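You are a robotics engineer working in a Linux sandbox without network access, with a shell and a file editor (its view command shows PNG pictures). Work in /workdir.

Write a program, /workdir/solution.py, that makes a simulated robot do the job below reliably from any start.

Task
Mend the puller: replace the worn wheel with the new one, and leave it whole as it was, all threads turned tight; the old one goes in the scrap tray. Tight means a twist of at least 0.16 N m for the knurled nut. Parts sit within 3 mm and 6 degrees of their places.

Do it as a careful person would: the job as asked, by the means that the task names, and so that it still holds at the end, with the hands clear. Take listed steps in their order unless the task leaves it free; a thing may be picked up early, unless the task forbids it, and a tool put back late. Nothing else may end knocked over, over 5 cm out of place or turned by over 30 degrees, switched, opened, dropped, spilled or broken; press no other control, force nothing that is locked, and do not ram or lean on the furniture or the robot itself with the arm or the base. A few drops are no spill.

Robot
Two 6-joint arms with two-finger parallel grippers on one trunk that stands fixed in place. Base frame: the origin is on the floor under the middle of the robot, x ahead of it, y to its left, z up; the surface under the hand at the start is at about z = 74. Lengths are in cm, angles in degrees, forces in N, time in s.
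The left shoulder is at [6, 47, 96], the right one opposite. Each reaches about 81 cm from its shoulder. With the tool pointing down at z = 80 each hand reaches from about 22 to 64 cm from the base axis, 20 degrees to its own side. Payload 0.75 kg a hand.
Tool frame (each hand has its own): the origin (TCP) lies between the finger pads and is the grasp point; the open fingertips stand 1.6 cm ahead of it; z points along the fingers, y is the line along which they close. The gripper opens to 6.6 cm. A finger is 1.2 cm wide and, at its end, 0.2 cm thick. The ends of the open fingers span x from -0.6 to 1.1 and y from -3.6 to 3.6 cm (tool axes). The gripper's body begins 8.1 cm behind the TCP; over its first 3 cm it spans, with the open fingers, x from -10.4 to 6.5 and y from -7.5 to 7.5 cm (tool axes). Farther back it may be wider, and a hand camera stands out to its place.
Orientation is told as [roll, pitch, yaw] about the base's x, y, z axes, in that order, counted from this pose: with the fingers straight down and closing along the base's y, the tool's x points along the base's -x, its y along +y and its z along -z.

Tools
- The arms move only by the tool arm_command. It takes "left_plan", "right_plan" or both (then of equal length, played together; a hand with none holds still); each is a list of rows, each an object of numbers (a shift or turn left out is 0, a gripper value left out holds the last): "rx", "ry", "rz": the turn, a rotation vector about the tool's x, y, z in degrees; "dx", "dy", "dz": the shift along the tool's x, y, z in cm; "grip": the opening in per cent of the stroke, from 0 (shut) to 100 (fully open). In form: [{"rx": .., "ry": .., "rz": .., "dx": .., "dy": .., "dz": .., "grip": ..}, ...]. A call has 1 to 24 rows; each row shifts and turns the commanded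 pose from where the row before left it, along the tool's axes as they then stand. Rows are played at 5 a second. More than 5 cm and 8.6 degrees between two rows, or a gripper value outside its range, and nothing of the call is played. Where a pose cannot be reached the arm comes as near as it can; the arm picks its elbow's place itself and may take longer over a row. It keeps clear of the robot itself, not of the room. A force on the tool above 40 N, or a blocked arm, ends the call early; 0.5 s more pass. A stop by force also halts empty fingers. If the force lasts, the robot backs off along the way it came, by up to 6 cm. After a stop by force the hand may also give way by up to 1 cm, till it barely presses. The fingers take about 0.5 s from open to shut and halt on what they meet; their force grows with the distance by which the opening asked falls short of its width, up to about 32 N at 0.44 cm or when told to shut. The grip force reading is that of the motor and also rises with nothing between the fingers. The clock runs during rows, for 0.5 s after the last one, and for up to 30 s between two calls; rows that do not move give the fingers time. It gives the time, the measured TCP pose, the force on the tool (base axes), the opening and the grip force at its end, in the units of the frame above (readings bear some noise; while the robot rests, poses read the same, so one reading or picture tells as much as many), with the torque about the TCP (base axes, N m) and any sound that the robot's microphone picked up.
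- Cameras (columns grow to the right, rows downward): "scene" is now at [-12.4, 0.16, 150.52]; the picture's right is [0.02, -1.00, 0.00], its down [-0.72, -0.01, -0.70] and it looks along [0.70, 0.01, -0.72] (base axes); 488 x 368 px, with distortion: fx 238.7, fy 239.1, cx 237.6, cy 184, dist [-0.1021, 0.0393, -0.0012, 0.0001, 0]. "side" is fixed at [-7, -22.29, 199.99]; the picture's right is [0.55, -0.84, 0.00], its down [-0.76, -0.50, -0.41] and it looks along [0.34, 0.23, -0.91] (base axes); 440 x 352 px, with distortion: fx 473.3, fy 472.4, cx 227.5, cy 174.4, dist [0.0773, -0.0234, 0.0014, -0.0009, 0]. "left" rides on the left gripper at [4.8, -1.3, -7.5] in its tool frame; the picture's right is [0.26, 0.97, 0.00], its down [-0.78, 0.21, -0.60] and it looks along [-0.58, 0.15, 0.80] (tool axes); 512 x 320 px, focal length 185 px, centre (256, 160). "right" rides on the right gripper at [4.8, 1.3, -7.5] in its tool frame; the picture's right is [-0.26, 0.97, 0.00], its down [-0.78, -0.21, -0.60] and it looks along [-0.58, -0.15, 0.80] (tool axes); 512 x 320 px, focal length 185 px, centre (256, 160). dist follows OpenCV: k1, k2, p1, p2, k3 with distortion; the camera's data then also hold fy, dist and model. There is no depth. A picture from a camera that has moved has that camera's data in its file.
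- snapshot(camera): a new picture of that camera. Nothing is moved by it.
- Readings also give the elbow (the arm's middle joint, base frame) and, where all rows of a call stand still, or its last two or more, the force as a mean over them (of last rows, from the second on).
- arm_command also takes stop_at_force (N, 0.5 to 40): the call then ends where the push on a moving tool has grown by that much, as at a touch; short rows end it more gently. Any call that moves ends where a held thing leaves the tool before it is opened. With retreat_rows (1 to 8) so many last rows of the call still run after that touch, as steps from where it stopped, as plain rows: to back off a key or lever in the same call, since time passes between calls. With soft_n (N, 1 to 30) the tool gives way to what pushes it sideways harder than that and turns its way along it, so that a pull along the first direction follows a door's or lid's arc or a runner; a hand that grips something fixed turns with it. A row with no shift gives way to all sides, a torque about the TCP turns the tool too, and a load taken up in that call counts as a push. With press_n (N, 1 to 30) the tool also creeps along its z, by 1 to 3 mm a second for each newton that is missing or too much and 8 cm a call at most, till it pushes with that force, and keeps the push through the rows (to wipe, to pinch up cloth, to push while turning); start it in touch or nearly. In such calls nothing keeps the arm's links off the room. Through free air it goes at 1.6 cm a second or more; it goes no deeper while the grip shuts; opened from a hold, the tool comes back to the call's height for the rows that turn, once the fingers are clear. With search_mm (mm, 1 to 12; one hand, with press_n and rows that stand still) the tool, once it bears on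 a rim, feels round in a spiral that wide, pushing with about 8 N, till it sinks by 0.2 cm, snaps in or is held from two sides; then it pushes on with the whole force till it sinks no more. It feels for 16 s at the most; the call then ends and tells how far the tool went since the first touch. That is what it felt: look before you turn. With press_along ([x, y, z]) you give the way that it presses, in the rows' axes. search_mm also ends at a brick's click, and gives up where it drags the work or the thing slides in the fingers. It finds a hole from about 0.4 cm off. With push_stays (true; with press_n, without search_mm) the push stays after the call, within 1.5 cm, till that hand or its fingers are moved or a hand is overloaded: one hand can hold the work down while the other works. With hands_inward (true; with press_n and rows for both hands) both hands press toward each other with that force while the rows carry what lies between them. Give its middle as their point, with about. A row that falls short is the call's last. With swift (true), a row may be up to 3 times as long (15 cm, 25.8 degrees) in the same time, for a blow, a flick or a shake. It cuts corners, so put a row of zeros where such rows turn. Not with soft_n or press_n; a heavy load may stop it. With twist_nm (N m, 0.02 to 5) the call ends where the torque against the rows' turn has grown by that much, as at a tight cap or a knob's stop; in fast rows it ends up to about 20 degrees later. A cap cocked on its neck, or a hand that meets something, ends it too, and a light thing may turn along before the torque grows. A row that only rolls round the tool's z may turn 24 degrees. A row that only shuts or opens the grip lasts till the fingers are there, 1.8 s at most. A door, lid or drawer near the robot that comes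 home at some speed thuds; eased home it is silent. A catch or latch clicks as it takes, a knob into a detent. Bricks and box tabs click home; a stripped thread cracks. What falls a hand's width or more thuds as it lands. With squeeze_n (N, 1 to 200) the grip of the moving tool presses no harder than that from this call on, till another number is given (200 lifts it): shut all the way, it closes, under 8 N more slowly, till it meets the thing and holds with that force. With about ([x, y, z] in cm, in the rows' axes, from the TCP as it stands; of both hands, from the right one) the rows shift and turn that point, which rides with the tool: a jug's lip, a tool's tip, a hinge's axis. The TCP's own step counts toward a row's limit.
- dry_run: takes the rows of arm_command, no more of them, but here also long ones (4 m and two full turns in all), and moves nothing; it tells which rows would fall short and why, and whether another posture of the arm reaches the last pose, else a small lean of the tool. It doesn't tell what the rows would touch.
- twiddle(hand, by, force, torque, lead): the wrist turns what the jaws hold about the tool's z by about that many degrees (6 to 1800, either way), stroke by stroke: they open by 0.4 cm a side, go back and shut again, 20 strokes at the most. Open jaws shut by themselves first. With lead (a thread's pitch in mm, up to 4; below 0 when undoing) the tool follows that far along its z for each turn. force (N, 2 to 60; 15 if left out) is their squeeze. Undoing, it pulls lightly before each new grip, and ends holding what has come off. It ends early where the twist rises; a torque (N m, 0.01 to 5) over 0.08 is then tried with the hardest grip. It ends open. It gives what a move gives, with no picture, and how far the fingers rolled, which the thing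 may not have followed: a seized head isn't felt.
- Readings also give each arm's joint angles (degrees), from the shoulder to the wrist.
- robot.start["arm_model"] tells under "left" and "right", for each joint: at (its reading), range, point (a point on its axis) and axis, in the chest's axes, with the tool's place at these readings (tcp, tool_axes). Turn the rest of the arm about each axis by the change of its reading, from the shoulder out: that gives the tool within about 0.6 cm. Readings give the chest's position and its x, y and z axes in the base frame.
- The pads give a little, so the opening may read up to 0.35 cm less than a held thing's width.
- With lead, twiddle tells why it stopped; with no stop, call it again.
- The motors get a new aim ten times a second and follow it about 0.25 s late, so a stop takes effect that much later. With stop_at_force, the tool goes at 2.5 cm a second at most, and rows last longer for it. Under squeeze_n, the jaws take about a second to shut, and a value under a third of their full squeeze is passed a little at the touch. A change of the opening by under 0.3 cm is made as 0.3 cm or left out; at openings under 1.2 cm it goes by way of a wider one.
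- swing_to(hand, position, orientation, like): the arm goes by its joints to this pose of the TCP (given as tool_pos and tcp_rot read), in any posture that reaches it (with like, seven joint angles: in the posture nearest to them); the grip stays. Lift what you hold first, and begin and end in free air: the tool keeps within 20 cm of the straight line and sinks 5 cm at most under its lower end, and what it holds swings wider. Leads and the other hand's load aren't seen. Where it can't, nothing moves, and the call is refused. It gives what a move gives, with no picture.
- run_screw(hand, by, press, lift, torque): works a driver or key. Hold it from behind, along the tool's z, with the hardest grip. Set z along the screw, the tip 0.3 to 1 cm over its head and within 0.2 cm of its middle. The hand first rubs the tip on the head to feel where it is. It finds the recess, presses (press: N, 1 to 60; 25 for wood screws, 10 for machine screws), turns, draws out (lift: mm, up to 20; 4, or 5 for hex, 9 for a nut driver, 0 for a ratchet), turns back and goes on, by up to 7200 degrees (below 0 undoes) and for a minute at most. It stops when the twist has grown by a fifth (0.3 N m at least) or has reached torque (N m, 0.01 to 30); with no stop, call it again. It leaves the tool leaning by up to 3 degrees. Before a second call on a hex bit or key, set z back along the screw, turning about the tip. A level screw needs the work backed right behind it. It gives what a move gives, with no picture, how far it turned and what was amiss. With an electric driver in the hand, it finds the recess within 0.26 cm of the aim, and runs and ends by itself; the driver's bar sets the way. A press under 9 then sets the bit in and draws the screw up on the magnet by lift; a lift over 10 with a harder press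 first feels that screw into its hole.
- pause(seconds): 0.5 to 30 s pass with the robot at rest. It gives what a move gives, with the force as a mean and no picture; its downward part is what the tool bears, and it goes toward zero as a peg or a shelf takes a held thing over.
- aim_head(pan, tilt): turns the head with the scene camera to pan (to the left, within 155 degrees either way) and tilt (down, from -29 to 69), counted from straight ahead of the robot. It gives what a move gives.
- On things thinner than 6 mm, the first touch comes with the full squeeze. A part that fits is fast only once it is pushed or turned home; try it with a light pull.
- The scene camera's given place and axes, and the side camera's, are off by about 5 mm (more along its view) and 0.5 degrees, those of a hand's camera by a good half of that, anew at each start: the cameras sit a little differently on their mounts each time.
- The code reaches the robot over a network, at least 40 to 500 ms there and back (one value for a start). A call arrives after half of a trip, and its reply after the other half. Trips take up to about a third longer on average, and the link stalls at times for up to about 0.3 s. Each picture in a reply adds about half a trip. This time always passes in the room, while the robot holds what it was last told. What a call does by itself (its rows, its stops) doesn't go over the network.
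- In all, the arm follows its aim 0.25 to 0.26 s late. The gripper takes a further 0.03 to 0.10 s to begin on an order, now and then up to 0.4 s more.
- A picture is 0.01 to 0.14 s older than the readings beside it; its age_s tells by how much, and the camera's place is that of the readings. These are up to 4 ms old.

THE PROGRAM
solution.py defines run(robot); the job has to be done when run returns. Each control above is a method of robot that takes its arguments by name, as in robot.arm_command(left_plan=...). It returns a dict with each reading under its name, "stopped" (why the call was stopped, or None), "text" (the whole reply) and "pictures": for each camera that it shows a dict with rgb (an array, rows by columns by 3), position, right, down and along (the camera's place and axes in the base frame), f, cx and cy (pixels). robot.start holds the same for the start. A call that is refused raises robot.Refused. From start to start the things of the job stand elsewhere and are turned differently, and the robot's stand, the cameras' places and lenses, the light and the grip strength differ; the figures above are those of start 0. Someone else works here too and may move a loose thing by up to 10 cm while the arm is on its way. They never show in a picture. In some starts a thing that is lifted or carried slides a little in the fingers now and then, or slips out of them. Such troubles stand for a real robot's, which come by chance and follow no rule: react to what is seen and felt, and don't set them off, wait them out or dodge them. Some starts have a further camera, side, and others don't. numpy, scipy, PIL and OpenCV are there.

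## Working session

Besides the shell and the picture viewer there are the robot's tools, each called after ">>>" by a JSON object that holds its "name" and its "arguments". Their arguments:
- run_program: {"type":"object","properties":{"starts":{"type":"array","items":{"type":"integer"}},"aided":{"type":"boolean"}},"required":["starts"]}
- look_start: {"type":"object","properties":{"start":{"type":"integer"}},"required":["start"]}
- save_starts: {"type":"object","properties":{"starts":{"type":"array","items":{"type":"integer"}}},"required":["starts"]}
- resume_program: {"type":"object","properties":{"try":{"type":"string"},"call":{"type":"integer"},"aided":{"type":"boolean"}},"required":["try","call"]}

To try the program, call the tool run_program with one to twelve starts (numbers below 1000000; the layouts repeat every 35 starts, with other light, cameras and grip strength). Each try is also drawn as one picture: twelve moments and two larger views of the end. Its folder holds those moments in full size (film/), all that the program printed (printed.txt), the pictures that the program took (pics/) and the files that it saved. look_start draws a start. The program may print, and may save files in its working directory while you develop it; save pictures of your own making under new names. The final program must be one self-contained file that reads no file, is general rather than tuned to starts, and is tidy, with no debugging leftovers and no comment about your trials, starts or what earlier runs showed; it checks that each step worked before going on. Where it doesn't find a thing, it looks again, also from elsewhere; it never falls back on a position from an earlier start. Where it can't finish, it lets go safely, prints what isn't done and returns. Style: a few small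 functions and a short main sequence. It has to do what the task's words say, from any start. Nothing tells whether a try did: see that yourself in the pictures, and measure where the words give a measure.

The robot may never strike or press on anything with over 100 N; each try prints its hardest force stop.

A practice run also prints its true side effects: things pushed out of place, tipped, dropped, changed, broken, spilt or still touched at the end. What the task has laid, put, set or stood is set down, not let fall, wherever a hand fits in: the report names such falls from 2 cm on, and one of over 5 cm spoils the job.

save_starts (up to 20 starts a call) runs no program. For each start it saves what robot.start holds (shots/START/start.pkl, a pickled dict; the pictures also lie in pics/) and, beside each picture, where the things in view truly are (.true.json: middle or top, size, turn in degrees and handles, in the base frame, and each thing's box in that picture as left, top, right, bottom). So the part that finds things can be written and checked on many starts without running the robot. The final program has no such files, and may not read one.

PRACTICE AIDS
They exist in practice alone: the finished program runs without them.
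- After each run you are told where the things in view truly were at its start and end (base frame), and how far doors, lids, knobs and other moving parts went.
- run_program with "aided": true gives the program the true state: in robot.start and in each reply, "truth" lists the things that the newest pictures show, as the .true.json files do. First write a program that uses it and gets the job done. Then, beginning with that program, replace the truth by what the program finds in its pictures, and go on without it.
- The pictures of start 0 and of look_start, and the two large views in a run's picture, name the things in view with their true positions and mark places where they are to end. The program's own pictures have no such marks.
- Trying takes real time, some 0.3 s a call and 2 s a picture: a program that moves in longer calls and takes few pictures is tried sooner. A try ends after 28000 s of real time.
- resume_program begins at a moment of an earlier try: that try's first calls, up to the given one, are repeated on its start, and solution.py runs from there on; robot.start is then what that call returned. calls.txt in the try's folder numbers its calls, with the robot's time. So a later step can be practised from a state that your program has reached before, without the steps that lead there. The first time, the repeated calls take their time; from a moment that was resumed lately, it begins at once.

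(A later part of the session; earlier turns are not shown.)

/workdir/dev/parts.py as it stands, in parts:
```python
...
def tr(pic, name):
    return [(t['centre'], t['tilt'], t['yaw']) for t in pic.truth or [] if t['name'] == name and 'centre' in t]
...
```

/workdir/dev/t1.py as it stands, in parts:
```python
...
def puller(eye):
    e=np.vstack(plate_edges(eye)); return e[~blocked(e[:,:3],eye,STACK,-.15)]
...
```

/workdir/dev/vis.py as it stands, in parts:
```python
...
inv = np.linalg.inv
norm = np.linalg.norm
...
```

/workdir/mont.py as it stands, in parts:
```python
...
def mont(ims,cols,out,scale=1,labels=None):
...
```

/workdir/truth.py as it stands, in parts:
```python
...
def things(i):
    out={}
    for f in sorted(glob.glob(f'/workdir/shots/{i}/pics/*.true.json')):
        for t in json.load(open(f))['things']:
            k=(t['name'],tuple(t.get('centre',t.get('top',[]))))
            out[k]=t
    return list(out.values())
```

View /workdir/v/c.png

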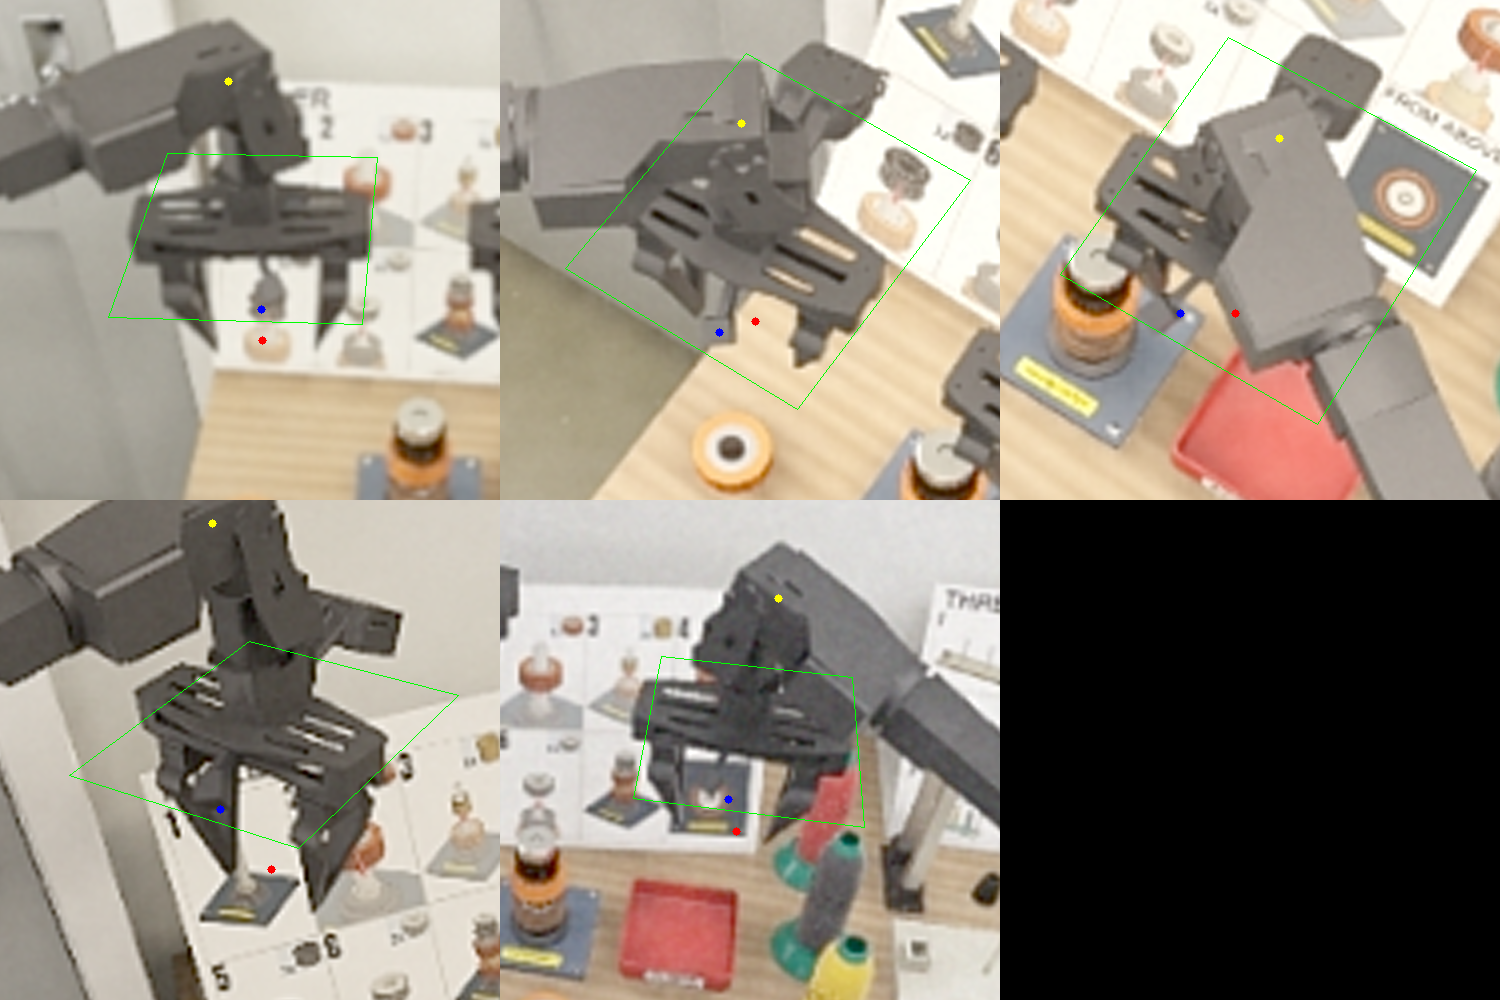

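```bash
cd /workdir; cat > dev/main.py <<'EOF'
"""Mend the puller: take its stack apart, scrap the worn wheel, rebuild it with the new one, tighten the nut.

Lengths are in cm and angles in degrees. Poses are 4 x 4 matrices in the base frame.
"""
from collections import namedtuple

import cv2
import numpy as np
from numpy.linalg import inv, norm
from scipy import ndimage
from scipy.spatial.transform import Rotation

# ---------------------------------------------------------------- the things and the hand

TABLE = 74.0
UP = np.array([0.0, 0.0, 1.0])
DOWN = np.diag([-1.0, 1.0, -1.0])

# Colours, as ranges of log(red / green), log(blue / green) and log(green) counted from the bench's wood.
WOOD_TONE = (0.2, -0.32, 5.08)
COLOURS = {
    'wood': ((-0.09, 0.11), (-0.13, 0.11), (-0.55, 0.3)),
    'plate': ((-0.5, -0.17), (0.28, 0.7), (-1.1, -0.1)),
    'yellow': ((-0.3, -0.03), (-2.0, -0.12), (0.0, 1.0)),
    'red': ((0.5, 1.6), (-0.05, 0.5), (-2.0, -0.3)),
    'orange': ((0.08, 0.9), (-2.0, -0.1), (-0.9, 0.3)),
    'brown': ((0.08, 0.4), (-0.3, 0.12), (-1.4, -0.3)),
    'brass': ((-0.15, 0.3), (-1.5, -0.14), (-1.2, 0.5)),
    'steel': ((-0.3, 0.0), (0.08, 0.45), (-0.9, 0.8)),
    'dark': ((-1.0, 1.0), (-1.0, 1.0), (-3.0, -0.5)),
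    'black': ((-0.4, 0.5), (-0.3, 0.5), (-3.0, -1.0)),
}
# Changes of RGB across an edge whose two sides are known.
ONTO_PLATE, ONTO_LABEL, ONTO_HUB, ANY = (-90, -48, 13), (145, 118, -58), (0, 90, 160), (0, 0, 0)

# body: (from, to, radius); rings: (height, radius, change); face: (radius, colour) on the top.
Shape = namedtuple('Shape', 'height body rings face')
HUB_RINGS = [(2.2, 1.87, ONTO_HUB), (2.25, 1.15, ANY)]
WHEEL = Shape(2.2, (0.12, 2.1, 2.77), HUB_RINGS, [(2.35, 'orange'), (1.5, 'steel'), (0.4, 'dark')])
SHAPES = {
    'new wheel': WHEEL,
    'wheel': WHEEL,
    'worn wheel': Shape(2.2, (0.1, 2.06, 2.74), HUB_RINGS, [(2.35, 'brown'), (1.5, 'steel'), (0.4, 'dark')]),
    'sleeve': Shape(2.4, (0.14, 2.31, 1.57), [(2.4, 1.14, ANY)], [(1.35, 'brass'), (0.5, 'dark')]),
    'pulley': Shape(2.1, (0.1, 2.08, 2.21), [], [(1.8, 'black'), (1.2, 'black')]),
    'nut': Shape(2.0, (0.68, 1.95, 1.84), [(2.0, 0.61, ANY)], [(1.4, 'steel'), (1.0, 'steel'), (0.2, 'dark')]),
}
SEATS = [3.4, 5.6, 8.0, 10.2, 12.3]
SHAFT = [(0.8, 1.0, 3.28), (1.0, 3.4, 2.0), (3.4, 11.91, 0.98), (11.91, 13.8, 0.6)]
TIP, THREAD_START, PITCH = 14.05, 13.4, 0.175
TRAY_FLOOR = 0.4
TRAVEL = TABLE + 19.5

STROKE = 6.59
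PAD = np.array([0.2, 0.0, 1.0])
# The hand as balls (x, y, z, radius) in the tool frame.
HAND = np.array([(x, s * y, z, r) for s in (-1, 1) for x, y, z, r in (
    (0.2, 3.6, 1.2, 0.6), (0, 4.3, -1.2, 1.4), (0, 5, -4.5, 2.6), (0, 5, -9.5, 3.6))] + [
    (0, 0, -9.5, 3.6), (-7.5, 0, -11.5, 3.8), (4.8, 0, -8.5, 2.3), (0, 0, -15, 3.5), (0, 0, -20, 4.5)])


class Setback(Exception):
    """A step went wrong, and may be tried again."""


class Stuck(Exception):
    """The job cannot go on."""


# ---------------------------------------------------------------- geometry

def turn(degrees):
    return Rotation.from_rotvec(np.asarray(degrees, float), degrees=True).as_matrix()


def rotvec(T):
    return Rotation.from_matrix(T[:3, :3]).as_rotvec(degrees=True)


def axes_of(columns):
    return Rotation.from_matrix(np.array(columns, float).T).as_matrix()


def tool_axes(roll_pitch_yaw):
    return Rotation.from_euler('xyz', roll_pitch_yaw, degrees=True).as_matrix() @ DOWN


def frame(place=(0, 0, 0), axes=np.eye(3)):
    T = np.eye(4)
    T[:3, :3], T[:3, 3] = axes, place
    return T


def apply(T, points):
    return np.asarray(points, float) @ T[:3, :3].T + T[:3, 3]


def nudged(T, x):
    return T @ frame(x[:3], turn(x[3:6]))


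def raised(T, by):
    return frame(by * UP) @ T


def backed(T, by):
    return T @ frame(-by * UP)


def way(A, B):
    """The shift and the turn from pose A to pose B, in base axes."""
    return np.r_[B[:3, 3] - A[:3, 3], rotvec(B @ inv(A))]


def ring(radius, z, n=12):
    a = np.arange(n) * 2 * np.pi / n
    return np.c_[radius * np.cos(a), radius * np.sin(a), np.full(n, z)]


def square(half, z, n=5):
    s = np.linspace(-half, half, n, endpoint=False)
    side = np.c_[s, np.full(n, -half), np.full(n, z)]
    return np.vstack([side @ turn(a * UP).T for a in (0, 90, 180, 270)])


def grid(middle, reach, step):
    s = np.arange(-reach, reach + step / 2, step)
    x, y = np.meshgrid(s, s, indexing='ij')
    return np.stack([x, y, 0 * x], -1) + middle


# ---------------------------------------------------------------- pictures

class Picture:
    def __init__(self, data):
        self.rgb = np.asarray(data['rgb'], np.float32)
        self.pose = frame(data['position'], axes_of([data['right'], data['down'], data['along']]))
        self.focus = np.array([data['f'], data.get('fy', data['f'])])
        self.centre = np.array([data['cx'], data['cy']]) - 0.5
        self.dist = data.get('dist')
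        self.hidden = np.zeros(self.rgb.shape[:2], np.uint8)
        red, green, blue = np.log(self.rgb + 12).transpose(2, 0, 1)
        tones, wood = np.dstack([red - green, blue - green, green]), WOOD_TONE
        for spread in ((0.14, 0.14, 0.5), (0.07, 0.08, 0.3)):
            near = tones[(abs(tones - wood) < spread).all(-1)]
            wood = np.median(near, 0) if len(near) > 500 else wood
        self.tones = (tones - wood).astype(np.float32)

    def project(self, points):
        """The pixels of points given in the camera's frame."""
        xy = points[..., :2] / np.maximum(points[..., 2:], 0.3)
        if self.dist is not None:
            k1, k2, p1, p2, k3 = self.dist
            x, y = np.clip(xy[..., 0], -2, 2), np.clip(xy[..., 1], -2, 2)
            r2 = x * x + y * y
            k = 1 + k1 * r2 + k2 * r2 ** 2 + k3 * r2 ** 3
            xy = np.stack([x * k + 2 * p1 * x * y + p2 * (r2 + 2 * x * x),
                           y * k + p1 * (r2 + 2 * y * y) + 2 * p2 * x * y], -1)
        return self.centre + self.focus * xy

    @staticmethod
    def sample(image, uv):
        return cv2.remap(image, uv.astype(np.float32), None, cv2.INTER_LINEAR, borderMode=cv2.BORDER_REPLICATE)

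    def shows(self, uv):
        h, w = self.hidden.shape
        x, y = np.rint(uv[..., 0]).astype(int), np.rint(uv[..., 1]).astype(int)
        inside = (x > 1) & (x < w - 2) & (y > 1) & (y < h - 2)
        return inside & (self.hidden[np.clip(y, 0, h - 1), np.clip(x, 0, w - 1)] == 0)

    def hide(self, points):
        hull = cv2.convexHull(np.rint(np.clip(self.project(points), -3000, 3000)).astype(np.int32))
        cv2.fillConvexPoly(self.hidden, hull, 1)
        cv2.polylines(self.hidden, [hull], True, 1, 4)

    def has(self, colour, points, unseen=0.3):
        """For a 2-D array of points in the base frame: 1 where the picture shows this colour, else 0."""
        uv = self.project(apply(inv(self.pose), points))
        low, high = np.array(COLOURS[colour]).T
        tones = self.sample(self.tones, uv)
        return np.where(self.shows(uv), ((tones > low) & (tones < high)).all(-1), unseen)


def match(picture, swatches, places, yaws=(0,)):
    """The pose, among these places and yaws, where a thing's coloured swatches fit best, and how well (0 to 1)."""
    places, best = places.reshape(-1, 1, 3), (None, -1)
    for yaw in yaws:
        axes = turn(yaw * UP)
        shares = [picture.has(colour, places + points @ axes.T).mean(1) for colour, points in swatches]
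        score = np.exp(np.log(np.maximum(shares, 0.02)).mean(0))
        if score.max() > best[1]:
            near = norm(places[:, 0] - places[score.argmax(), 0], axis=1) < 1.5
            best = frame(places[near & (score > 0.93 * score.max()), 0].mean(0), axes), score.max()
    return best


PULLER_SWATCHES = [('plate', np.array([(x, y, 0.8) for x in (-3.5, -1, 1.5, 4) for y in (-5, -4.2, 4.2, 5)])),
                   ('yellow', np.array([(-4.5, y, 0.8) for y in np.linspace(-2.7, 2.7, 7)])),
                   ('wood', square(7.3, 0)), ('black', ring(0.8, 9.9, 6))]
TRAY_SWATCHES = [('red', np.vstack([square(4, TRAY_FLOOR), square(1.5, TRAY_FLOOR, 2)])),
                 ('red', square(5.3, 2.6, 8)), ('wood', square(7.2, 1.5, 8))]


def part_swatches(name):
    shape = SHAPES[name]
    return [(colour, ring(r, shape.height)) for r, colour in shape.face] + [('wood', ring(shape.body[2] + 1.5, 1))]


# ---------------------------------------------------------------- edge models: rows of point, direction, change

def segment(a, b, n, change=ANY, trim=0.06):
    a, b = np.array(a, float), np.array(b, float)
    points = a + (b - a) * np.linspace(trim, 1 - trim, n)[:, None]
    return np.c_[points, np.tile((b - a) / norm(b - a), (n, 1)), np.tile(change, (n, 1))]


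def circle(z, radius, change=ANY):
    points = ring(radius, z, int(20 + 10 * radius))
    return np.c_[points, np.cross(UP, points) / radius, np.tile(change, (len(points), 1))]


def flanks(z0, z1, radius, eye):
    towards, aside = np.arctan2(eye[1], eye[0]), np.arccos(radius / max(norm(eye[:2]), radius))
    feet = [radius * np.array([np.cos(a), np.sin(a), 0]) for a in (towards - aside, towards + aside)]
    return np.vstack([segment(foot + z0 * UP, foot + z1 * UP, 5, trim=0.15) for foot in feet])


def in_sight(edges, eye, cylinders, slack=0.03):
    """The edges that none of these upright cylinders hides from the eye."""
    points, ray = edges[:, :3], eye - edges[:, :3] + 1e-9
    nearest = -(points[:, :2] * ray[:, :2]).sum(1) / (ray[:, :2] ** 2).sum(1)
    hidden = np.zeros(len(points), bool)
    for z0, z1, radius in cylinders:
        ends = np.sort(np.c_[z0 + slack - points[:, 2], z1 - slack - points[:, 2]] / ray[:, 2:], axis=1)
        low, high = np.maximum(ends[:, 0], 0), np.minimum(ends[:, 1], 1)
        closest = points[:, :2] + np.clip(nearest, low, high)[:, None] * ray[:, :2]
        hidden |= (high > low) & (norm(closest, axis=1) < radius - slack)
    return edges[~hidden]


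def part_edges(name, eye, z=0.0):
    z0, z1, radius = SHAPES[name].body
    edges = [circle(z + z0, radius), circle(z + z1, radius), flanks(z + z0, z + z1, radius, eye)]
    edges += [circle(z + height, r, change) for height, r, change in SHAPES[name].rings]
    return in_sight(np.vstack(edges), eye, [(z + z0, z + z1, radius)])


def plate_edges(eye):
    edges, corners = [], np.array([(-6, -6), (6, -6), (6, 6), (-6, 6)])
    for a, b in zip(corners, np.roll(corners, -1, 0)):
        z = 0 if (a + b) @ eye[:2] > 72 else 0.8
        edges.append(segment((*a, z), (*b, z), 24, ONTO_PLATE))
    label = np.array([(-5.14, -3.17, 0.8), (-3.89, -3.17, 0.8), (-3.89, 3.17, 0.8), (-5.14, 3.17, 0.8)])
    for a, b, n in zip(label, np.roll(label, -1, 0), (3, 14, 3, 14)):
        edges.append(segment(a, b, n, ONTO_LABEL, 0.8 / n))
    return np.vstack(edges)


def puller_edges(stack, eye):
    solid = SHAFT + [np.add(SHAPES[name].body, (z, z, 0)) for name, z in zip(stack, SEATS)]
    edges = [circle(1.0, 3.28)] + [part_edges(name, eye, z) for name, z in zip(stack, SEATS)]
    if 'nut' not in stack:
        edges += [circle(11.91, 0.98), circle(TIP, 0.5), flanks(12.3, 13.8, 0.6, eye)]
    return np.vstack([in_sight(plate_edges(eye), eye, solid, -0.15), in_sight(np.vstack(edges), eye, solid)])


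def finger_edges(width):
    edges = []
    for s in (-1, 1):
        near, far = (np.array([x, s * (width / 2 + 0.073), 1.82]) for x in (0.8, -0.255))
        change = np.full(3, -60.0 * s)
        edges += [segment(near + (0.436, 0.76 * s, -2), near, 12, change, 0.1), segment(near, far, 5, change, 0.2),
                  segment(far, far + (-1.208, 0.288 * s, -4), 14, change, 0.1)]
    return np.vstack(edges)


def finger_hulls(width):
    tip = ((0.8, 0.07, 1.82), (-0.26, 0.07, 1.82), (-2.2, 0.4, -5), (2, 2.2, -3.8), (2, 0.3, -5), (0, 3, -5))
    root = ((2.6, 0.8, -3.9), (2.6, 3.2, -3.9), (2.6, 3.2, -6), (-2.5, 0.4, -5), (-2.5, 0.4, -7.5), (2.6, 0.4, -6),
            (2, 0.5, -3.4))
    return [[(x, s * (width / 2 + y), z) for x, y, z in hull] for s in (-1, 1) for hull in (tip, root)]


# ---------------------------------------------------------------- fitting edge models to pictures

def traced(picture, T, edges):
    uv = picture.project(apply(T, edges[:, :3]))
    along = picture.project(apply(T, edges[:, :3] + 0.01 * edges[:, 3:6])) - uv
    along /= np.maximum(norm(along, axis=1), 1e-9)[:, None]
    return uv, along, np.c_[along[:, 1], -along[:, 0]]


def contrast(gradient, changes):
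    size = norm(changes, axis=-1)
    signed = (gradient * changes).sum(-1) / np.maximum(size, 1)
    return np.where(size > 0, np.maximum(signed, 0), norm(gradient, axis=-1))


def coarse_offsets(picture, T, edges, reach):
    """How far each edge has to go when the whole model is shifted and scaled onto the picture."""
    uv, _, across = traced(picture, T, edges)
    soft, best = cv2.GaussianBlur(picture.rgb, (0, 0), 1.5), (-1, uv)
    for scale in (0.92, 0.96, 1.0, 1.04, 1.08):
        at = uv.mean(0) + scale * (uv - uv.mean(0)) + grid(0, reach, 1.5)[..., :2].reshape(-1, 1, 2)
        gradient = (picture.sample(soft, at + 1.5 * across) - picture.sample(soft, at - 1.5 * across)) / 3
        score = (np.sqrt(np.minimum(contrast(gradient, edges[:, 6:]), 15)) * picture.shows(at)).sum(1)
        if score.max() > best[0]:
            best = score.max(), at[score.argmax()]
    return ((best[1] - uv) * across).sum(1), 0.3 * picture.shows(best[1])


def fine_offsets(picture, T, edges, reach):
    """How far each edge lies from the nearest strong edge of the picture, and the weight of that."""
    uv, along, across = traced(picture, T, edges)
    steps = np.arange(-reach - 1.5, reach + 1.6, 0.5)
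    at = uv[:, None] + across[:, None] * steps[:, None]
    profile = sum(picture.sample(picture.rgb, at + k * along[:, None]) for k in (-1, 0, 1)) / 3
    g = contrast(2 * ndimage.gaussian_filter1d(profile, 1.3, axis=1, order=1), edges[:, None, 6:])
    peak = (g[:, 1:-1] >= g[:, :-2]) & (g[:, 1:-1] > g[:, 2:]) & (abs(steps[1:-1]) <= reach)
    i, k = np.arange(len(g)), np.argmax(peak * g[:, 1:-1] * np.exp(-0.5 * (steps[1:-1] / reach) ** 2), axis=1)
    a, b, c = g[i, k], g[i, k + 1], g[i, k + 2]
    offset = np.clip(steps[k + 1] + 0.25 * (a - c) / np.minimum(a - 2 * b + c, -1e-6), -reach - 1, reach + 1)
    return offset, np.clip((b - 3) / 10, 0, 1) * peak[i, k] * picture.shows(uv)


def fit(picture, placed, model, doubt, search=0):
    """Find the correction x, of covariance doubt, with which placed(x) lays the model's edges on the picture.

    Gives x, its new covariance and the share of the edges in view that were met.
    """
    x, hold = np.zeros(len(doubt)), inv(doubt)
    for reach in [0] * (search > 0) + [5, 3.5, 2.5, 1.5, 1.5]:
        T = placed(x)
        edges = model(inv(T)[:3, 3])
        if len(edges) < 20:
            return x, doubt, 0.0
        uv, _, across = traced(picture, T, edges)
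        offset, weight = fine_offsets(picture, T, edges, reach) if reach else coarse_offsets(picture, T, edges, search)
        moved = np.array([picture.project(apply(placed(x + 0.01 * e), edges[:, :3])) for e in np.eye(len(x))])
        J, step = ((moved - uv) * across).sum(-1).T / 0.01, np.zeros(len(x))
        for _ in range(5):
            miss = offset - J @ step
            w = weight / (1 + (miss / (0.35 * (reach or 100))) ** 2) ** 2 / 0.8 ** 2
            H = J.T @ (J * w[:, None]) + hold
            step = np.linalg.solve(H, J.T @ (w * offset) - hold @ x)
        x = x + step
    return x, inv(H), ((weight > 0.2) & (abs(miss) < 1)).sum() / max(picture.shows(uv).sum(), 0.5 * len(uv))


def fit_part(picture, name, pose, spreads, search=0):
    """A part's pose in a picture, from a guess that is off by about these spreads, and the share of edges met."""
    def placed(x):
        return inv(picture.pose) @ nudged(pose, x) @ np.diag([1 + x[6] / 100] * 2 + [1, 1])
    doubt = np.diag(np.square([*spreads, 0.01, 1.5]))
    x, _, share = fit(picture, placed, lambda eye: part_edges(name, eye), doubt, search)
    return nudged(pose, x), share


# ---------------------------------------------------------------- an arm

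class Arm:
    """An arm whose true pose is its read pose plus errors (joint offsets, a shift) learnt from its camera."""

    PLAY = np.array([0.12, 0.52, 0.36, 0.12, 0.18, 0.12])

    def __init__(self, robot, side):
        self.robot, self.side, self.sign = robot, side, 1 if side == 'left' else -1
        model = robot.start['arm_model'][side]
        chest = frame(robot.start['chest position'], np.array(robot.start['chest axes']).T)
        self.used = [i for i, axis in enumerate(model['axis']) if norm(axis) > 0.5]
        self.q0 = np.array(model['at'])[self.used]
        self.points = apply(chest, np.array(model['point'])[self.used])
        self.axes = np.array(model['axis'])[self.used] @ chest[:3, :3].T
        self.axes /= norm(self.axes, axis=1)[:, None]
        self.home = chest @ frame(model['tcp'], axes_of(model['tool_axes']))
        self.shoulder = self.points[1]
        s = self.sign
        self.mount = frame((4.83, -1.275 * s, -7.44), axes_of(
            [(0.256 * s, 0.9667, 0), (-0.7759, 0.2054 * s, -0.5966), (-0.5767, 0.1528 * s, 0.8026)]))
        self.error, self.doubt = np.zeros(9), np.diag(np.square([1.5, 1, 1.5, 2, 2, 4, 1.5, 1.5, 0.7]))
        self.slack, self.calibrated, self.held, self.load = np.zeros(6), False, None, None
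        self.note(robot.start)
        self.q_seen = self.q

    def forward(self, q):
        T, points, axes = np.eye(4), [], []
        for point, axis, R in zip(self.points, self.axes, turn(self.axes * (q - self.q0)[:, None])):
            points.append(apply(T, point))
            axes.append(T[:3, :3] @ axis)
            T = T @ frame(point - R @ point, R)
        T = T @ self.home
        return T, np.c_[np.radians(np.cross(axes, T[:3, 3] - np.array(points))), axes].T

    def solve(self, goal, q):
        for _ in range(20):
            T, J = self.forward(q)
            miss = way(T, goal)
            if abs(miss).max() < 2e-3:
                break
            q = q + np.clip(np.linalg.solve(J.T @ J + 1e-5 * np.eye(6), J.T @ miss), -10, 10)
        return q

    def note(self, reply):
        def read(what):
            return np.array(reply[f'{self.side}_{what}'])
        self.q = self.solve(frame(read('tool_pos'), tool_axes(read('tcp_rot'))), read('joint angles')[self.used])
        self.width, self.force, self.torque = float(read('width')), read('ft_force'), read('torque')

    def pose(self, change=0):
        error = self.error + change
        return frame(error[6:]) @ self.forward(self.q + error[:6])[0]

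    def aimed(self, place, lean=0, swing=0):
        """The tool at a place, its fingers leaning away from the shoulder and its camera on the near side."""
        dx, dy = place[:2] - self.shoulder[:2]
        return frame(place, tool_axes([0, -lean, np.degrees(np.arctan2(dy, dx)) + swing]))

    def send(self, rows, **options):
        """Play rows; tells whether all were played."""
        for k in range(0, len(rows), 24):
            reply = self.robot.arm_command(**{self.side + '_plan': rows[k:k + 24]}, **options)
            self.note(reply)
            if self.held and self.width < 2 * SHAPES[self.held].body[2] - 0.8:
                name, self.held = self.held, None
                raise Setback(f'the {name} slipped out of the fingers')
            if reply['stopped'] or 'out of reach' in reply['text']:
                self.slack = np.zeros(6)
                return False
        return True

    def move(self, *goals, step=2.5, **options):
        """Go straight through these poses, aiming each joint beyond its goal by what its friction holds back."""
        start, q, slack, rows = self.pose(), self.q, self.slack, []
        last = self.forward(q + slack)[0]
        for goal in goals:
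            leg = way(start, goal)
            n = int(max(np.ceil(norm(leg[:3]) / step), np.ceil(norm(leg[3:]) / 6), 1))
            for f in np.arange(1, n + 1) / n:
                via = frame(start[:3, 3] + f * leg[:3] - self.error[6:], turn(f * leg[3:]) @ start[:3, :3])
                change = self.solve(via, q + self.error[:6]) - self.error[:6] - q
                slack = np.clip(slack + 10 * self.PLAY * change, -self.PLAY, self.PLAY)
                q = q + change
                aim = self.forward(q + slack)[0]
                row, last = inv(last) @ aim, aim
                parts = int(max(np.ceil(norm(row[:3, 3]) / 4.8), np.ceil(norm(rotvec(row)) / 8.4), 1))
                numbers = np.r_[row[:3, 3], rotvec(row)] / parts
                rows += [dict(zip(('dx', 'dy', 'dz', 'rx', 'ry', 'rz'), numbers.tolist()))] * parts
            start = goal
        before = self.q
        if not self.send(rows + [{'dx': 0.0}], **options):
            return False
        self.slack = np.where(abs(self.q - before) > 0.25, slack, np.clip(q + slack - self.q, -self.PLAY, self.PLAY))
        return True

    def go(self, *goals, **options):
        if not self.move(*goals, **options):
            raise Setback(f'the {self.side} arm was held up on its way')

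    def travel(self, goal):
        """Go to a pose by way of a height that clears the shaft."""
        ends = [raised(T, max(TRAVEL - T[2, 3], 0)) for T in (self.pose(), goal)]
        self.go(*ends, goal, step=3.5)

    def rest(self):
        here = self.pose()
        self.go(raised(here, max(TRAVEL - here[2, 3], 0)), self.aimed(here[:3, 3] * (1, 1, 0) + (0, 0, TABLE + 27), 35),
                self.aimed(np.array([28, 33 * self.sign, TABLE + 36]), 25), step=4)

    def grip(self, opening):
        self.send([{'grip': min(100 * opening / STROKE, 100.0)}, {'dx': 0.0}])

    def roll(self, by, step=23.0, **options):
        """Turn the hand about its own axis, following the thread."""
        n = int(np.ceil(abs(by) / step))
        return self.send([{'rz': by / n, 'dz': PITCH * by / 360 / n}] * n + [{'dx': 0.0}], **options)

    def snapshot(self):
        picture = Picture(self.robot.snapshot(camera=self.side)['pictures'][self.side])
        picture.pose = self.pose() @ self.mount
        return picture

    def look(self):
        """A picture with the fingers and the load masked; measures on the way how the load sits in the hand."""
        picture, hulls = self.snapshot(), finger_hulls(self.width)
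        if self.held:
            pose, share = fit_part(picture, self.held, self.pose() @ self.load, (0.15, 0.15, 0.25, 1, 1), 8)
            if share > 0.45:
                self.load = inv(self.pose()) @ pose
            z0, z1, radius = SHAPES[self.held].body
            hulls.append(apply(self.load, np.vstack([ring(radius + 0.1, z, 24) for z in (z0, z1)])))
        for hull in hulls:
            picture.hide(apply(inv(self.mount), hull))
        return picture

    def find_camera(self):
        """Measure from the open fingers' edges where the camera sits on the hand."""
        def placed(x):
            return inv(self.mount) @ frame(x)
        x, _, share = fit(self.snapshot(), placed, lambda eye: finger_edges(self.width), 0.4 ** 2 * np.eye(3), 18)
        if share > 0.8:
            self.mount = inv(placed(x))
        return share > 0.8

    def sight(self, bench, search=8):
        """Correct the arm's errors from a picture of the puller; gives the picture, or None if it did not fit."""
        picture = self.look()
        doubt = self.doubt + np.diag(np.square(np.r_[0.06 + 0.02 * abs(self.q - self.q_seen), [0.04] * 3]))
        x, doubt, share = fit(picture, lambda x: inv(self.pose(x) @ self.mount) @ bench.puller,
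                              lambda eye: puller_edges(bench.stack, eye), doubt, search)
        if share < 0.6:
            return None
        self.error, self.doubt, self.q_seen = self.error + x, doubt, self.q
        picture.pose = self.pose() @ self.mount
        return picture


# ---------------------------------------------------------------- the bench

class Bench:
    """Where everything is: the puller and its stack, the tray, the loose parts, the free wood and the obstacles."""

    def __init__(self, robot):
        self.robot, self.loose = robot, {}
        self.stack = ['worn wheel', 'sleeve', 'wheel', 'pulley', 'nut']
        for picture in self.views():
            if self.survey(picture):
                return
        raise Stuck('the puller, the tray or the new wheel is not to be seen')

    def snapshot(self):
        return Picture(self.robot.snapshot(camera='scene')['pictures']['scene'])

    def views(self):
        yield self.snapshot()
        for pan, tilt in ((0, 55), (25, 52), (-25, 52)):
            self.robot.aim_head(pan=pan, tilt=tilt)
            yield self.snapshot()

    def survey(self, picture):
        area = grid((45, 0, TABLE), 54, 1)[25:85]
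        rough, _ = match(picture, PULLER_SWATCHES, area, range(-90, 91, 15))
        yaws = rotvec(rough)[2] + np.arange(-12, 13, 2)
        rough, score = match(picture, PULLER_SWATCHES, grid(rough[:3, 3], 2, 0.25), yaws)
        x, _, _ = fit(picture, lambda x: inv(picture.pose) @ nudged(rough, x), plate_edges,
                      np.diag(np.square([0.5, 0.5, 0.01, 0.01, 0.01, 5])))
        self.puller = nudged(rough, x)
        self.axis = self.puller[:3, 3]
        self.tray = self.spot_tray(picture, self.axis, 36)
        self.loose['new wheel'] = self.spot_part(picture, 'new wheel', self.axis, 36)
        if score < 0.5 or self.tray is None or self.loose['new wheel'] is None:
            return False
        near_side = (picture.pose[:3, 3] - self.axis) * (1, 1, 0)
        treads = [self.axis + 2.7 * near_side / norm(near_side) + ring(0.4, SEATS[k] + 1) for k in (0, 2)]
        if np.argmax(picture.has('brown', np.array(treads)).mean(1)) == 1:
            self.stack[0], self.stack[2] = self.stack[2], self.stack[0]
        self.chart(picture)
        return True

    @staticmethod
    def spot_tray(picture, near, reach):
        rough, _ = match(picture, TRAY_SWATCHES, grid(near, reach, 1), range(0, 90, 15))
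        pose, score = match(picture, TRAY_SWATCHES, grid(rough[:3, 3], 2, 0.25), range(0, 90, 5))
        return pose if score > 0.5 else None

    def spot_part(self, picture, name, near, reach):
        """Where a loose part stands by its colours, or None."""
        places = grid((*near[:2], TABLE), reach, 0.4).reshape(-1, 3)
        taken = [place for other, place in self.loose.items() if other != name and place is not None] + [self.axis]
        places = places[norm(places[:, None] - taken, axis=2).min(1) > 3]
        pose, score = max((match(picture, part_swatches(name), some) for some in np.array_split(places, 2)),
                          key=lambda found: found[1])
        return pose[:3, 3] if score > 0.4 else None

    def chart(self, picture):
        """Map the free wood; whatever else covers the bench and is not known counts as a tall obstacle."""
        cells = grid(self.axis, 45, 0.5)
        wood = ndimage.binary_opening(ndimage.binary_closing(picture.has('wood', cells, 0) > 0.5), iterations=2)
        for corners in (apply(self.puller, np.vstack([square(7.2, 0), ring(3, TIP + 1)])),
                        apply(self.tray, np.vstack([square(7.2, 0), square(7.2, 3)])),
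                        self.loose['new wheel'] + np.vstack([ring(4, 0), ring(4, 2.2)])):
            picture.hide(apply(inv(picture.pose), corners))
        known = ~picture.shows(picture.project(apply(inv(picture.pose), cells))) & (norm(cells - self.axis, axis=2) < 36)
        top = np.zeros(wood.shape, np.uint8)
        cv2.fillConvexPoly(top, cv2.convexHull(cv2.findNonZero(wood.astype(np.uint8))), 1)
        tall = ndimage.binary_opening((top > 0) & ~wood & ~known, iterations=2)
        self.tall = cells[tall & ~ndimage.binary_erosion(tall)][::3]
        room = 0.5 * ndimage.distance_transform_edt(wood)[::3, ::3]
        self.spots, self.room = cells[::3, ::3][room > 3.4], room[room > 3.4]

    def seat(self, level):
        return self.axis + SEATS[level] * UP

    def columns(self, but, shaft):
        """The obstacles as upright columns (x, y, top, radius), without one part, and maybe without the shaft."""
        groups = [(self.tall + 18 * UP, 0.3), (apply(self.puller, square(5.5, 0.8, 8)), 0.5),
                  (apply(self.tray, square(5.8, 3, 10)), 0.3)]
        groups += [([place + 2.4 * UP], SHAPES[name].body[2]) for name, place in self.loose.items() if name != but]
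        groups += [([self.axis + (TIP + 0.3) * UP], 2.8)] * shaft
        return np.vstack([np.c_[points, np.full(len(points), radius)] for points, radius in groups])
EOF
cat > dev/t5.py <<'EOF'
import sys,pickle,time; sys.path.insert(0,'/workdir')
exec(open('dev/main.py').read())
from mont import *; import truth
np.set_printoptions(precision=1,suppress=True,linewidth=170)
ims=[]; sc=[]
_m=match
def match(*a):
    r=_m(*a); sc.append(round(float(r[1]),2)); return r
for i in range(35):
    st=pickle.load(open(f'shots/{i}/start.pkl','rb')); T=truth.things(i); sc.clear()
    class R:
        def snapshot(s,camera): return st
        def aim_head(s,**k): pass
    t0=time.time()
    try: b=Bench(R())
    except Stuck as e: print(i,e,sc[:6]); continue
    c=[t for t in T if t['name']=='knurled nut'][0]; off=b.axis[:2]-c['centre'][:2]
    w=[t for t in T if t['name']=='wheel' and t['centre'][2]<76][0]['centre']; tr=[t for t in T if t['name']=='scrap tray' and 'centre' in t][0]['centre']
    print(i,'%.1f'%(time.time()-t0),sc[1],sc[3],sorted(sc[4:]),'%.1f'%(rotvec(b.puller)[2]-c['yaw']-90),b.loose['new wheel'][:2]-w[:2]-off,b.tray[:2,3]-tr[:2]-off,b.stack[0][:4],len(b.spots),len(b.tall))
    pic=b.snapshot(); X,Y=np.meshgrid(np.arange(75,10,-.4),np.arange(55,-50,-.4),indexing='ij')
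    im=pic.sample(pic.rgb,pic.project(apply(inv(pic.pose),np.stack([X,Y,X*0+74],-1))))[:,:,::-1].astype(np.uint8).copy()
    for P,col in ((b.tall,(255,0,255)),(b.spots,(0,120,0))):
        for p in P: cv2.circle(im,(int((55-p[1])/.4),int((75-p[0])/.4)),1,col,-1)
    ims.append(im)
mont(ims,7,'v/a.png',1)
EOF
python3 dev/t5.py
```

```text
0 1.0 0.96 0.85 [0.43, 0.9] -0.9 [0.3 0.1] [-0.1 -0. ] worn 162 183
1 0.9 0.97 0.92 [0.49, 0.9] -0.2 [0.1 0.1] [ 0. -0.] worn 198 147
2 1.0 0.97 0.9 [0.51, 0.93] -0.1 [-0. -0.] [-0.2  0.1] worn 119 180
3 the puller, the tray or the new wheel is not to be seen [0.21, 0.23, 0.38, 0.41, 0.37, 0.37]
4 1.0 0.97 0.87 [0.41, 0.9] -0.2 [-0.2 -0. ] [-0.   0.1] worn 191 178
5 0.9 0.97 0.85 [0.57, 0.87] -0.2 [-0.1 -0. ] [-0.6 -0.2] worn 210 166
6 0.9 0.94 0.88 [0.46, 1.0] 0.0 [-0. -0.] [ 0. -0.] worn 203 146
7 1.0 0.93 0.87 [0.66, 0.79] -0.8 [ 0.1 -0. ] [-0.1 -0.1] worn 158 175
8 0.9 0.96 0.92 [0.3, 0.93] -0.4 [-0.   0.1] [ 0.1 -0. ] worn 184 163
9 0.9 0.97 0.9 [0.46, 0.93] 0.3 [-0.2 -0. ] [0.1 0.1] worn 182 169
10 0.9 0.95 0.86 [0.53, 1.0] -0.5 [-0. -0.] [0.3 0. ] worn 138 243
11 0.9 0.96 0.91 [0.43, 0.96] -0.2 [-0.3 -0.2] [ 0.2 -0.3] worn 171 134
12 0.9 0.94 0.92 [0.49, 1.0] 0.3 [-0.1 -0.1] [ 0.2 -0.1] worn 187 152
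13 1.0 0.96 0.91 [0.3, 0.93] 0.0 [-0.   0.2] [0.1 0. ] worn 152 144
14 0.9 0.97 0.92 [0.46, 0.98] -0.1 [-0.1 -0.1] [ 0.1 -0.2] worn 215 214
15 0.9 0.94 0.89 [0.51, 0.8] 0.0 [-0.1  0.1] [-0. -0.] worn 160 161
16 the puller, the tray or the new wheel is not to be seen [0.3, 0.35, 0.41, 0.47, 0.44, 0.37]
17 1.0 0.96 0.91 [0.49, 0.96] -0.8 [ 0.1 -0. ] [-0.1 -0.2] worn 168 150
18 1.0 0.93 0.85 [0.45, 0.82] -0.4 [-0. -0.] [-0.2  0.1] worn 92 193
19 1.0 0.96 0.9 [0.34, 1.0] -0.8 [-0.   0.2] [ 0.1 -0.5] worn 175 155
20 1.0 0.96 0.87 [0.53, 0.87] 0.5 [-0.  -0.1] [ 0.2 -0. ] worn 170 184
21 1.0 0.94 0.87 [0.76, 0.91] -0.3 [-0.2 -0. ] [ 0.2 -0.3] worn 186 234
22 the puller, the tray or the new wheel is not to be seen [0.2, 0.28, 0.45, 0.54, 0.35, 0.4]
23 1.0 0.96 0.92 [0.33, 0.84] -0.2 [-0.1 -0.1] [ 0.1 -0.1] worn 167 156
24 the puller, the tray or the new wheel is not to be seen [0.23, 0.29, 0.39, 0.49, 0.34, 0.45]
25 the puller, the tray or the new wheel is not to be seen [0.31, 0.31, 0.6, 0.63, 0.38, 0.37]
26 1.0 0.92 0.88 [0.31, 0.79] 0.2 [0.4 0.1] [ 0.2 -0.3] worn 196 156
27 1.0 0.93 0.79 [0.46, 0.93] -0.4 [-0.1  0.2] [-0.2  0.2] worn 222 166
28 1.0 0.96 0.89 [0.48, 0.87] 0.2 [-0.1 -0.2] [0.1 0.1] worn 93 185
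29 the puller, the tray or the new wheel is not to be seen [0.27, 0.39, 0.4, 0.41, 0.36, 0.33]
30 1.1 0.93 0.93 [0.51, 0.89] -0.4 [0.1 0.2] [ 0.  -0.2] worn 170 189
31 1.1 0.97 0.91 [0.31, 0.87] -0.6 [ 0.4 -0. ] [ 0.  -0.2] worn 133 181
32 the puller, the tray or the new wheel is not to be seen [0.17, 0.19, 0.38, 0.4, 0.51, 0.36]
33 1.0 0.96 0.9 [0.55, 0.9] 0.0 [-0.1 -0. ] [ 0.3 -0.2] worn 181 154
34 1.0 0.97 0.91 [0.57, 0.9] -0.2 [ 0.1 -0. ] [-0.1 -0. ] worn 139 131
```

```bash
cd /workdir; python3 - <<'EOF'
s=open('dev/main.py').read()
def rep(a,b):
    global s
    assert s.count(a)==1,(s.count(a),a)
    s=s.replace(a,b)
rep("""        for spread in ((0.14, 0.14, 0.5), (0.07, 0.08, 0.3)):
            near = tones[(abs(tones - wood) < spread).all(-1)]
            wood = np.median(near, 0) if len(near) > 500 else wood
        self.tones = (tones - wood).astype(np.float32)
""","""        for _ in range(4):
            near = tones[::2, ::2][(abs(tones[::2, ::2] - wood) < (0.08, 0.07, 0.4)).all(-1)]
            wood = np.median(near, 0) if len(near) > 100 else wood
        self.tones = tones - wood
""")
rep("""    def shows(self, uv):
        h, w = self.hidden.shape
        x, y = np.rint(uv[..., 0]).astype(int), np.rint(uv[..., 1]).astype(int)
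        inside = (x > 1) & (x < w - 2) & (y > 1) & (y < h - 2)
        return inside & (self.hidden[np.clip(y, 0, h - 1), np.clip(x, 0, w - 1)] == 0)
""","""    @staticmethod
    def pick(image, uv):
        x, y = np.moveaxis(np.clip(np.rint(uv), 0, (image.shape[1] - 1, image.shape[0] - 1)).astype(int), -1, 0)
        return image[y, x]

    def shows(self, uv):
        return self.pick(self.hidden, uv) == 0
""")
rep("""        self.hidden = np.zeros(self.rgb.shape[:2], np.uint8)
""","""        self.hidden = np.ones(self.rgb.shape[:2], np.uint8)
        self.hidden[2:-2, 2:-2] = 0
""")
rep("""        \"\"\"For a 2-D array of points in the base frame: 1 where the picture shows this colour, else 0.\"\"\"
        uv = self.project(apply(inv(self.pose), points))
        low, high = np.array(COLOURS[colour]).T
        tones = self.sample(self.tones, uv)
        return np.where(self.shows(uv), ((tones > low) & (tones < high)).all(-1), unseen)
""","""        \"\"\"For points in the base frame: 1 where the picture shows this colour, else 0.\"\"\"
        uv = self.project(apply(inv(self.pose), points))
        low, high = np.array(COLOURS[colour]).T
        tones = self.pick(self.tones, uv)
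        return np.where(self.shows(uv), ((tones > low) & (tones < high)).all(-1), unseen)
""")
rep("""        pose, score = max((match(picture, part_swatches(name), some) for some in np.array_split(places, 2)),
                          key=lambda found: found[1])
""","""        pose, score = match(picture, part_swatches(name), places)
""")
open('dev/main.py','w').write(s)
EOF
python3 dev/t5.py | awk '{print $1,$2,$3,$4,$5,$6,$7,$8,$9,$10,$11,$12}' | column -c 200
```

```text
bash: column: command not found
```

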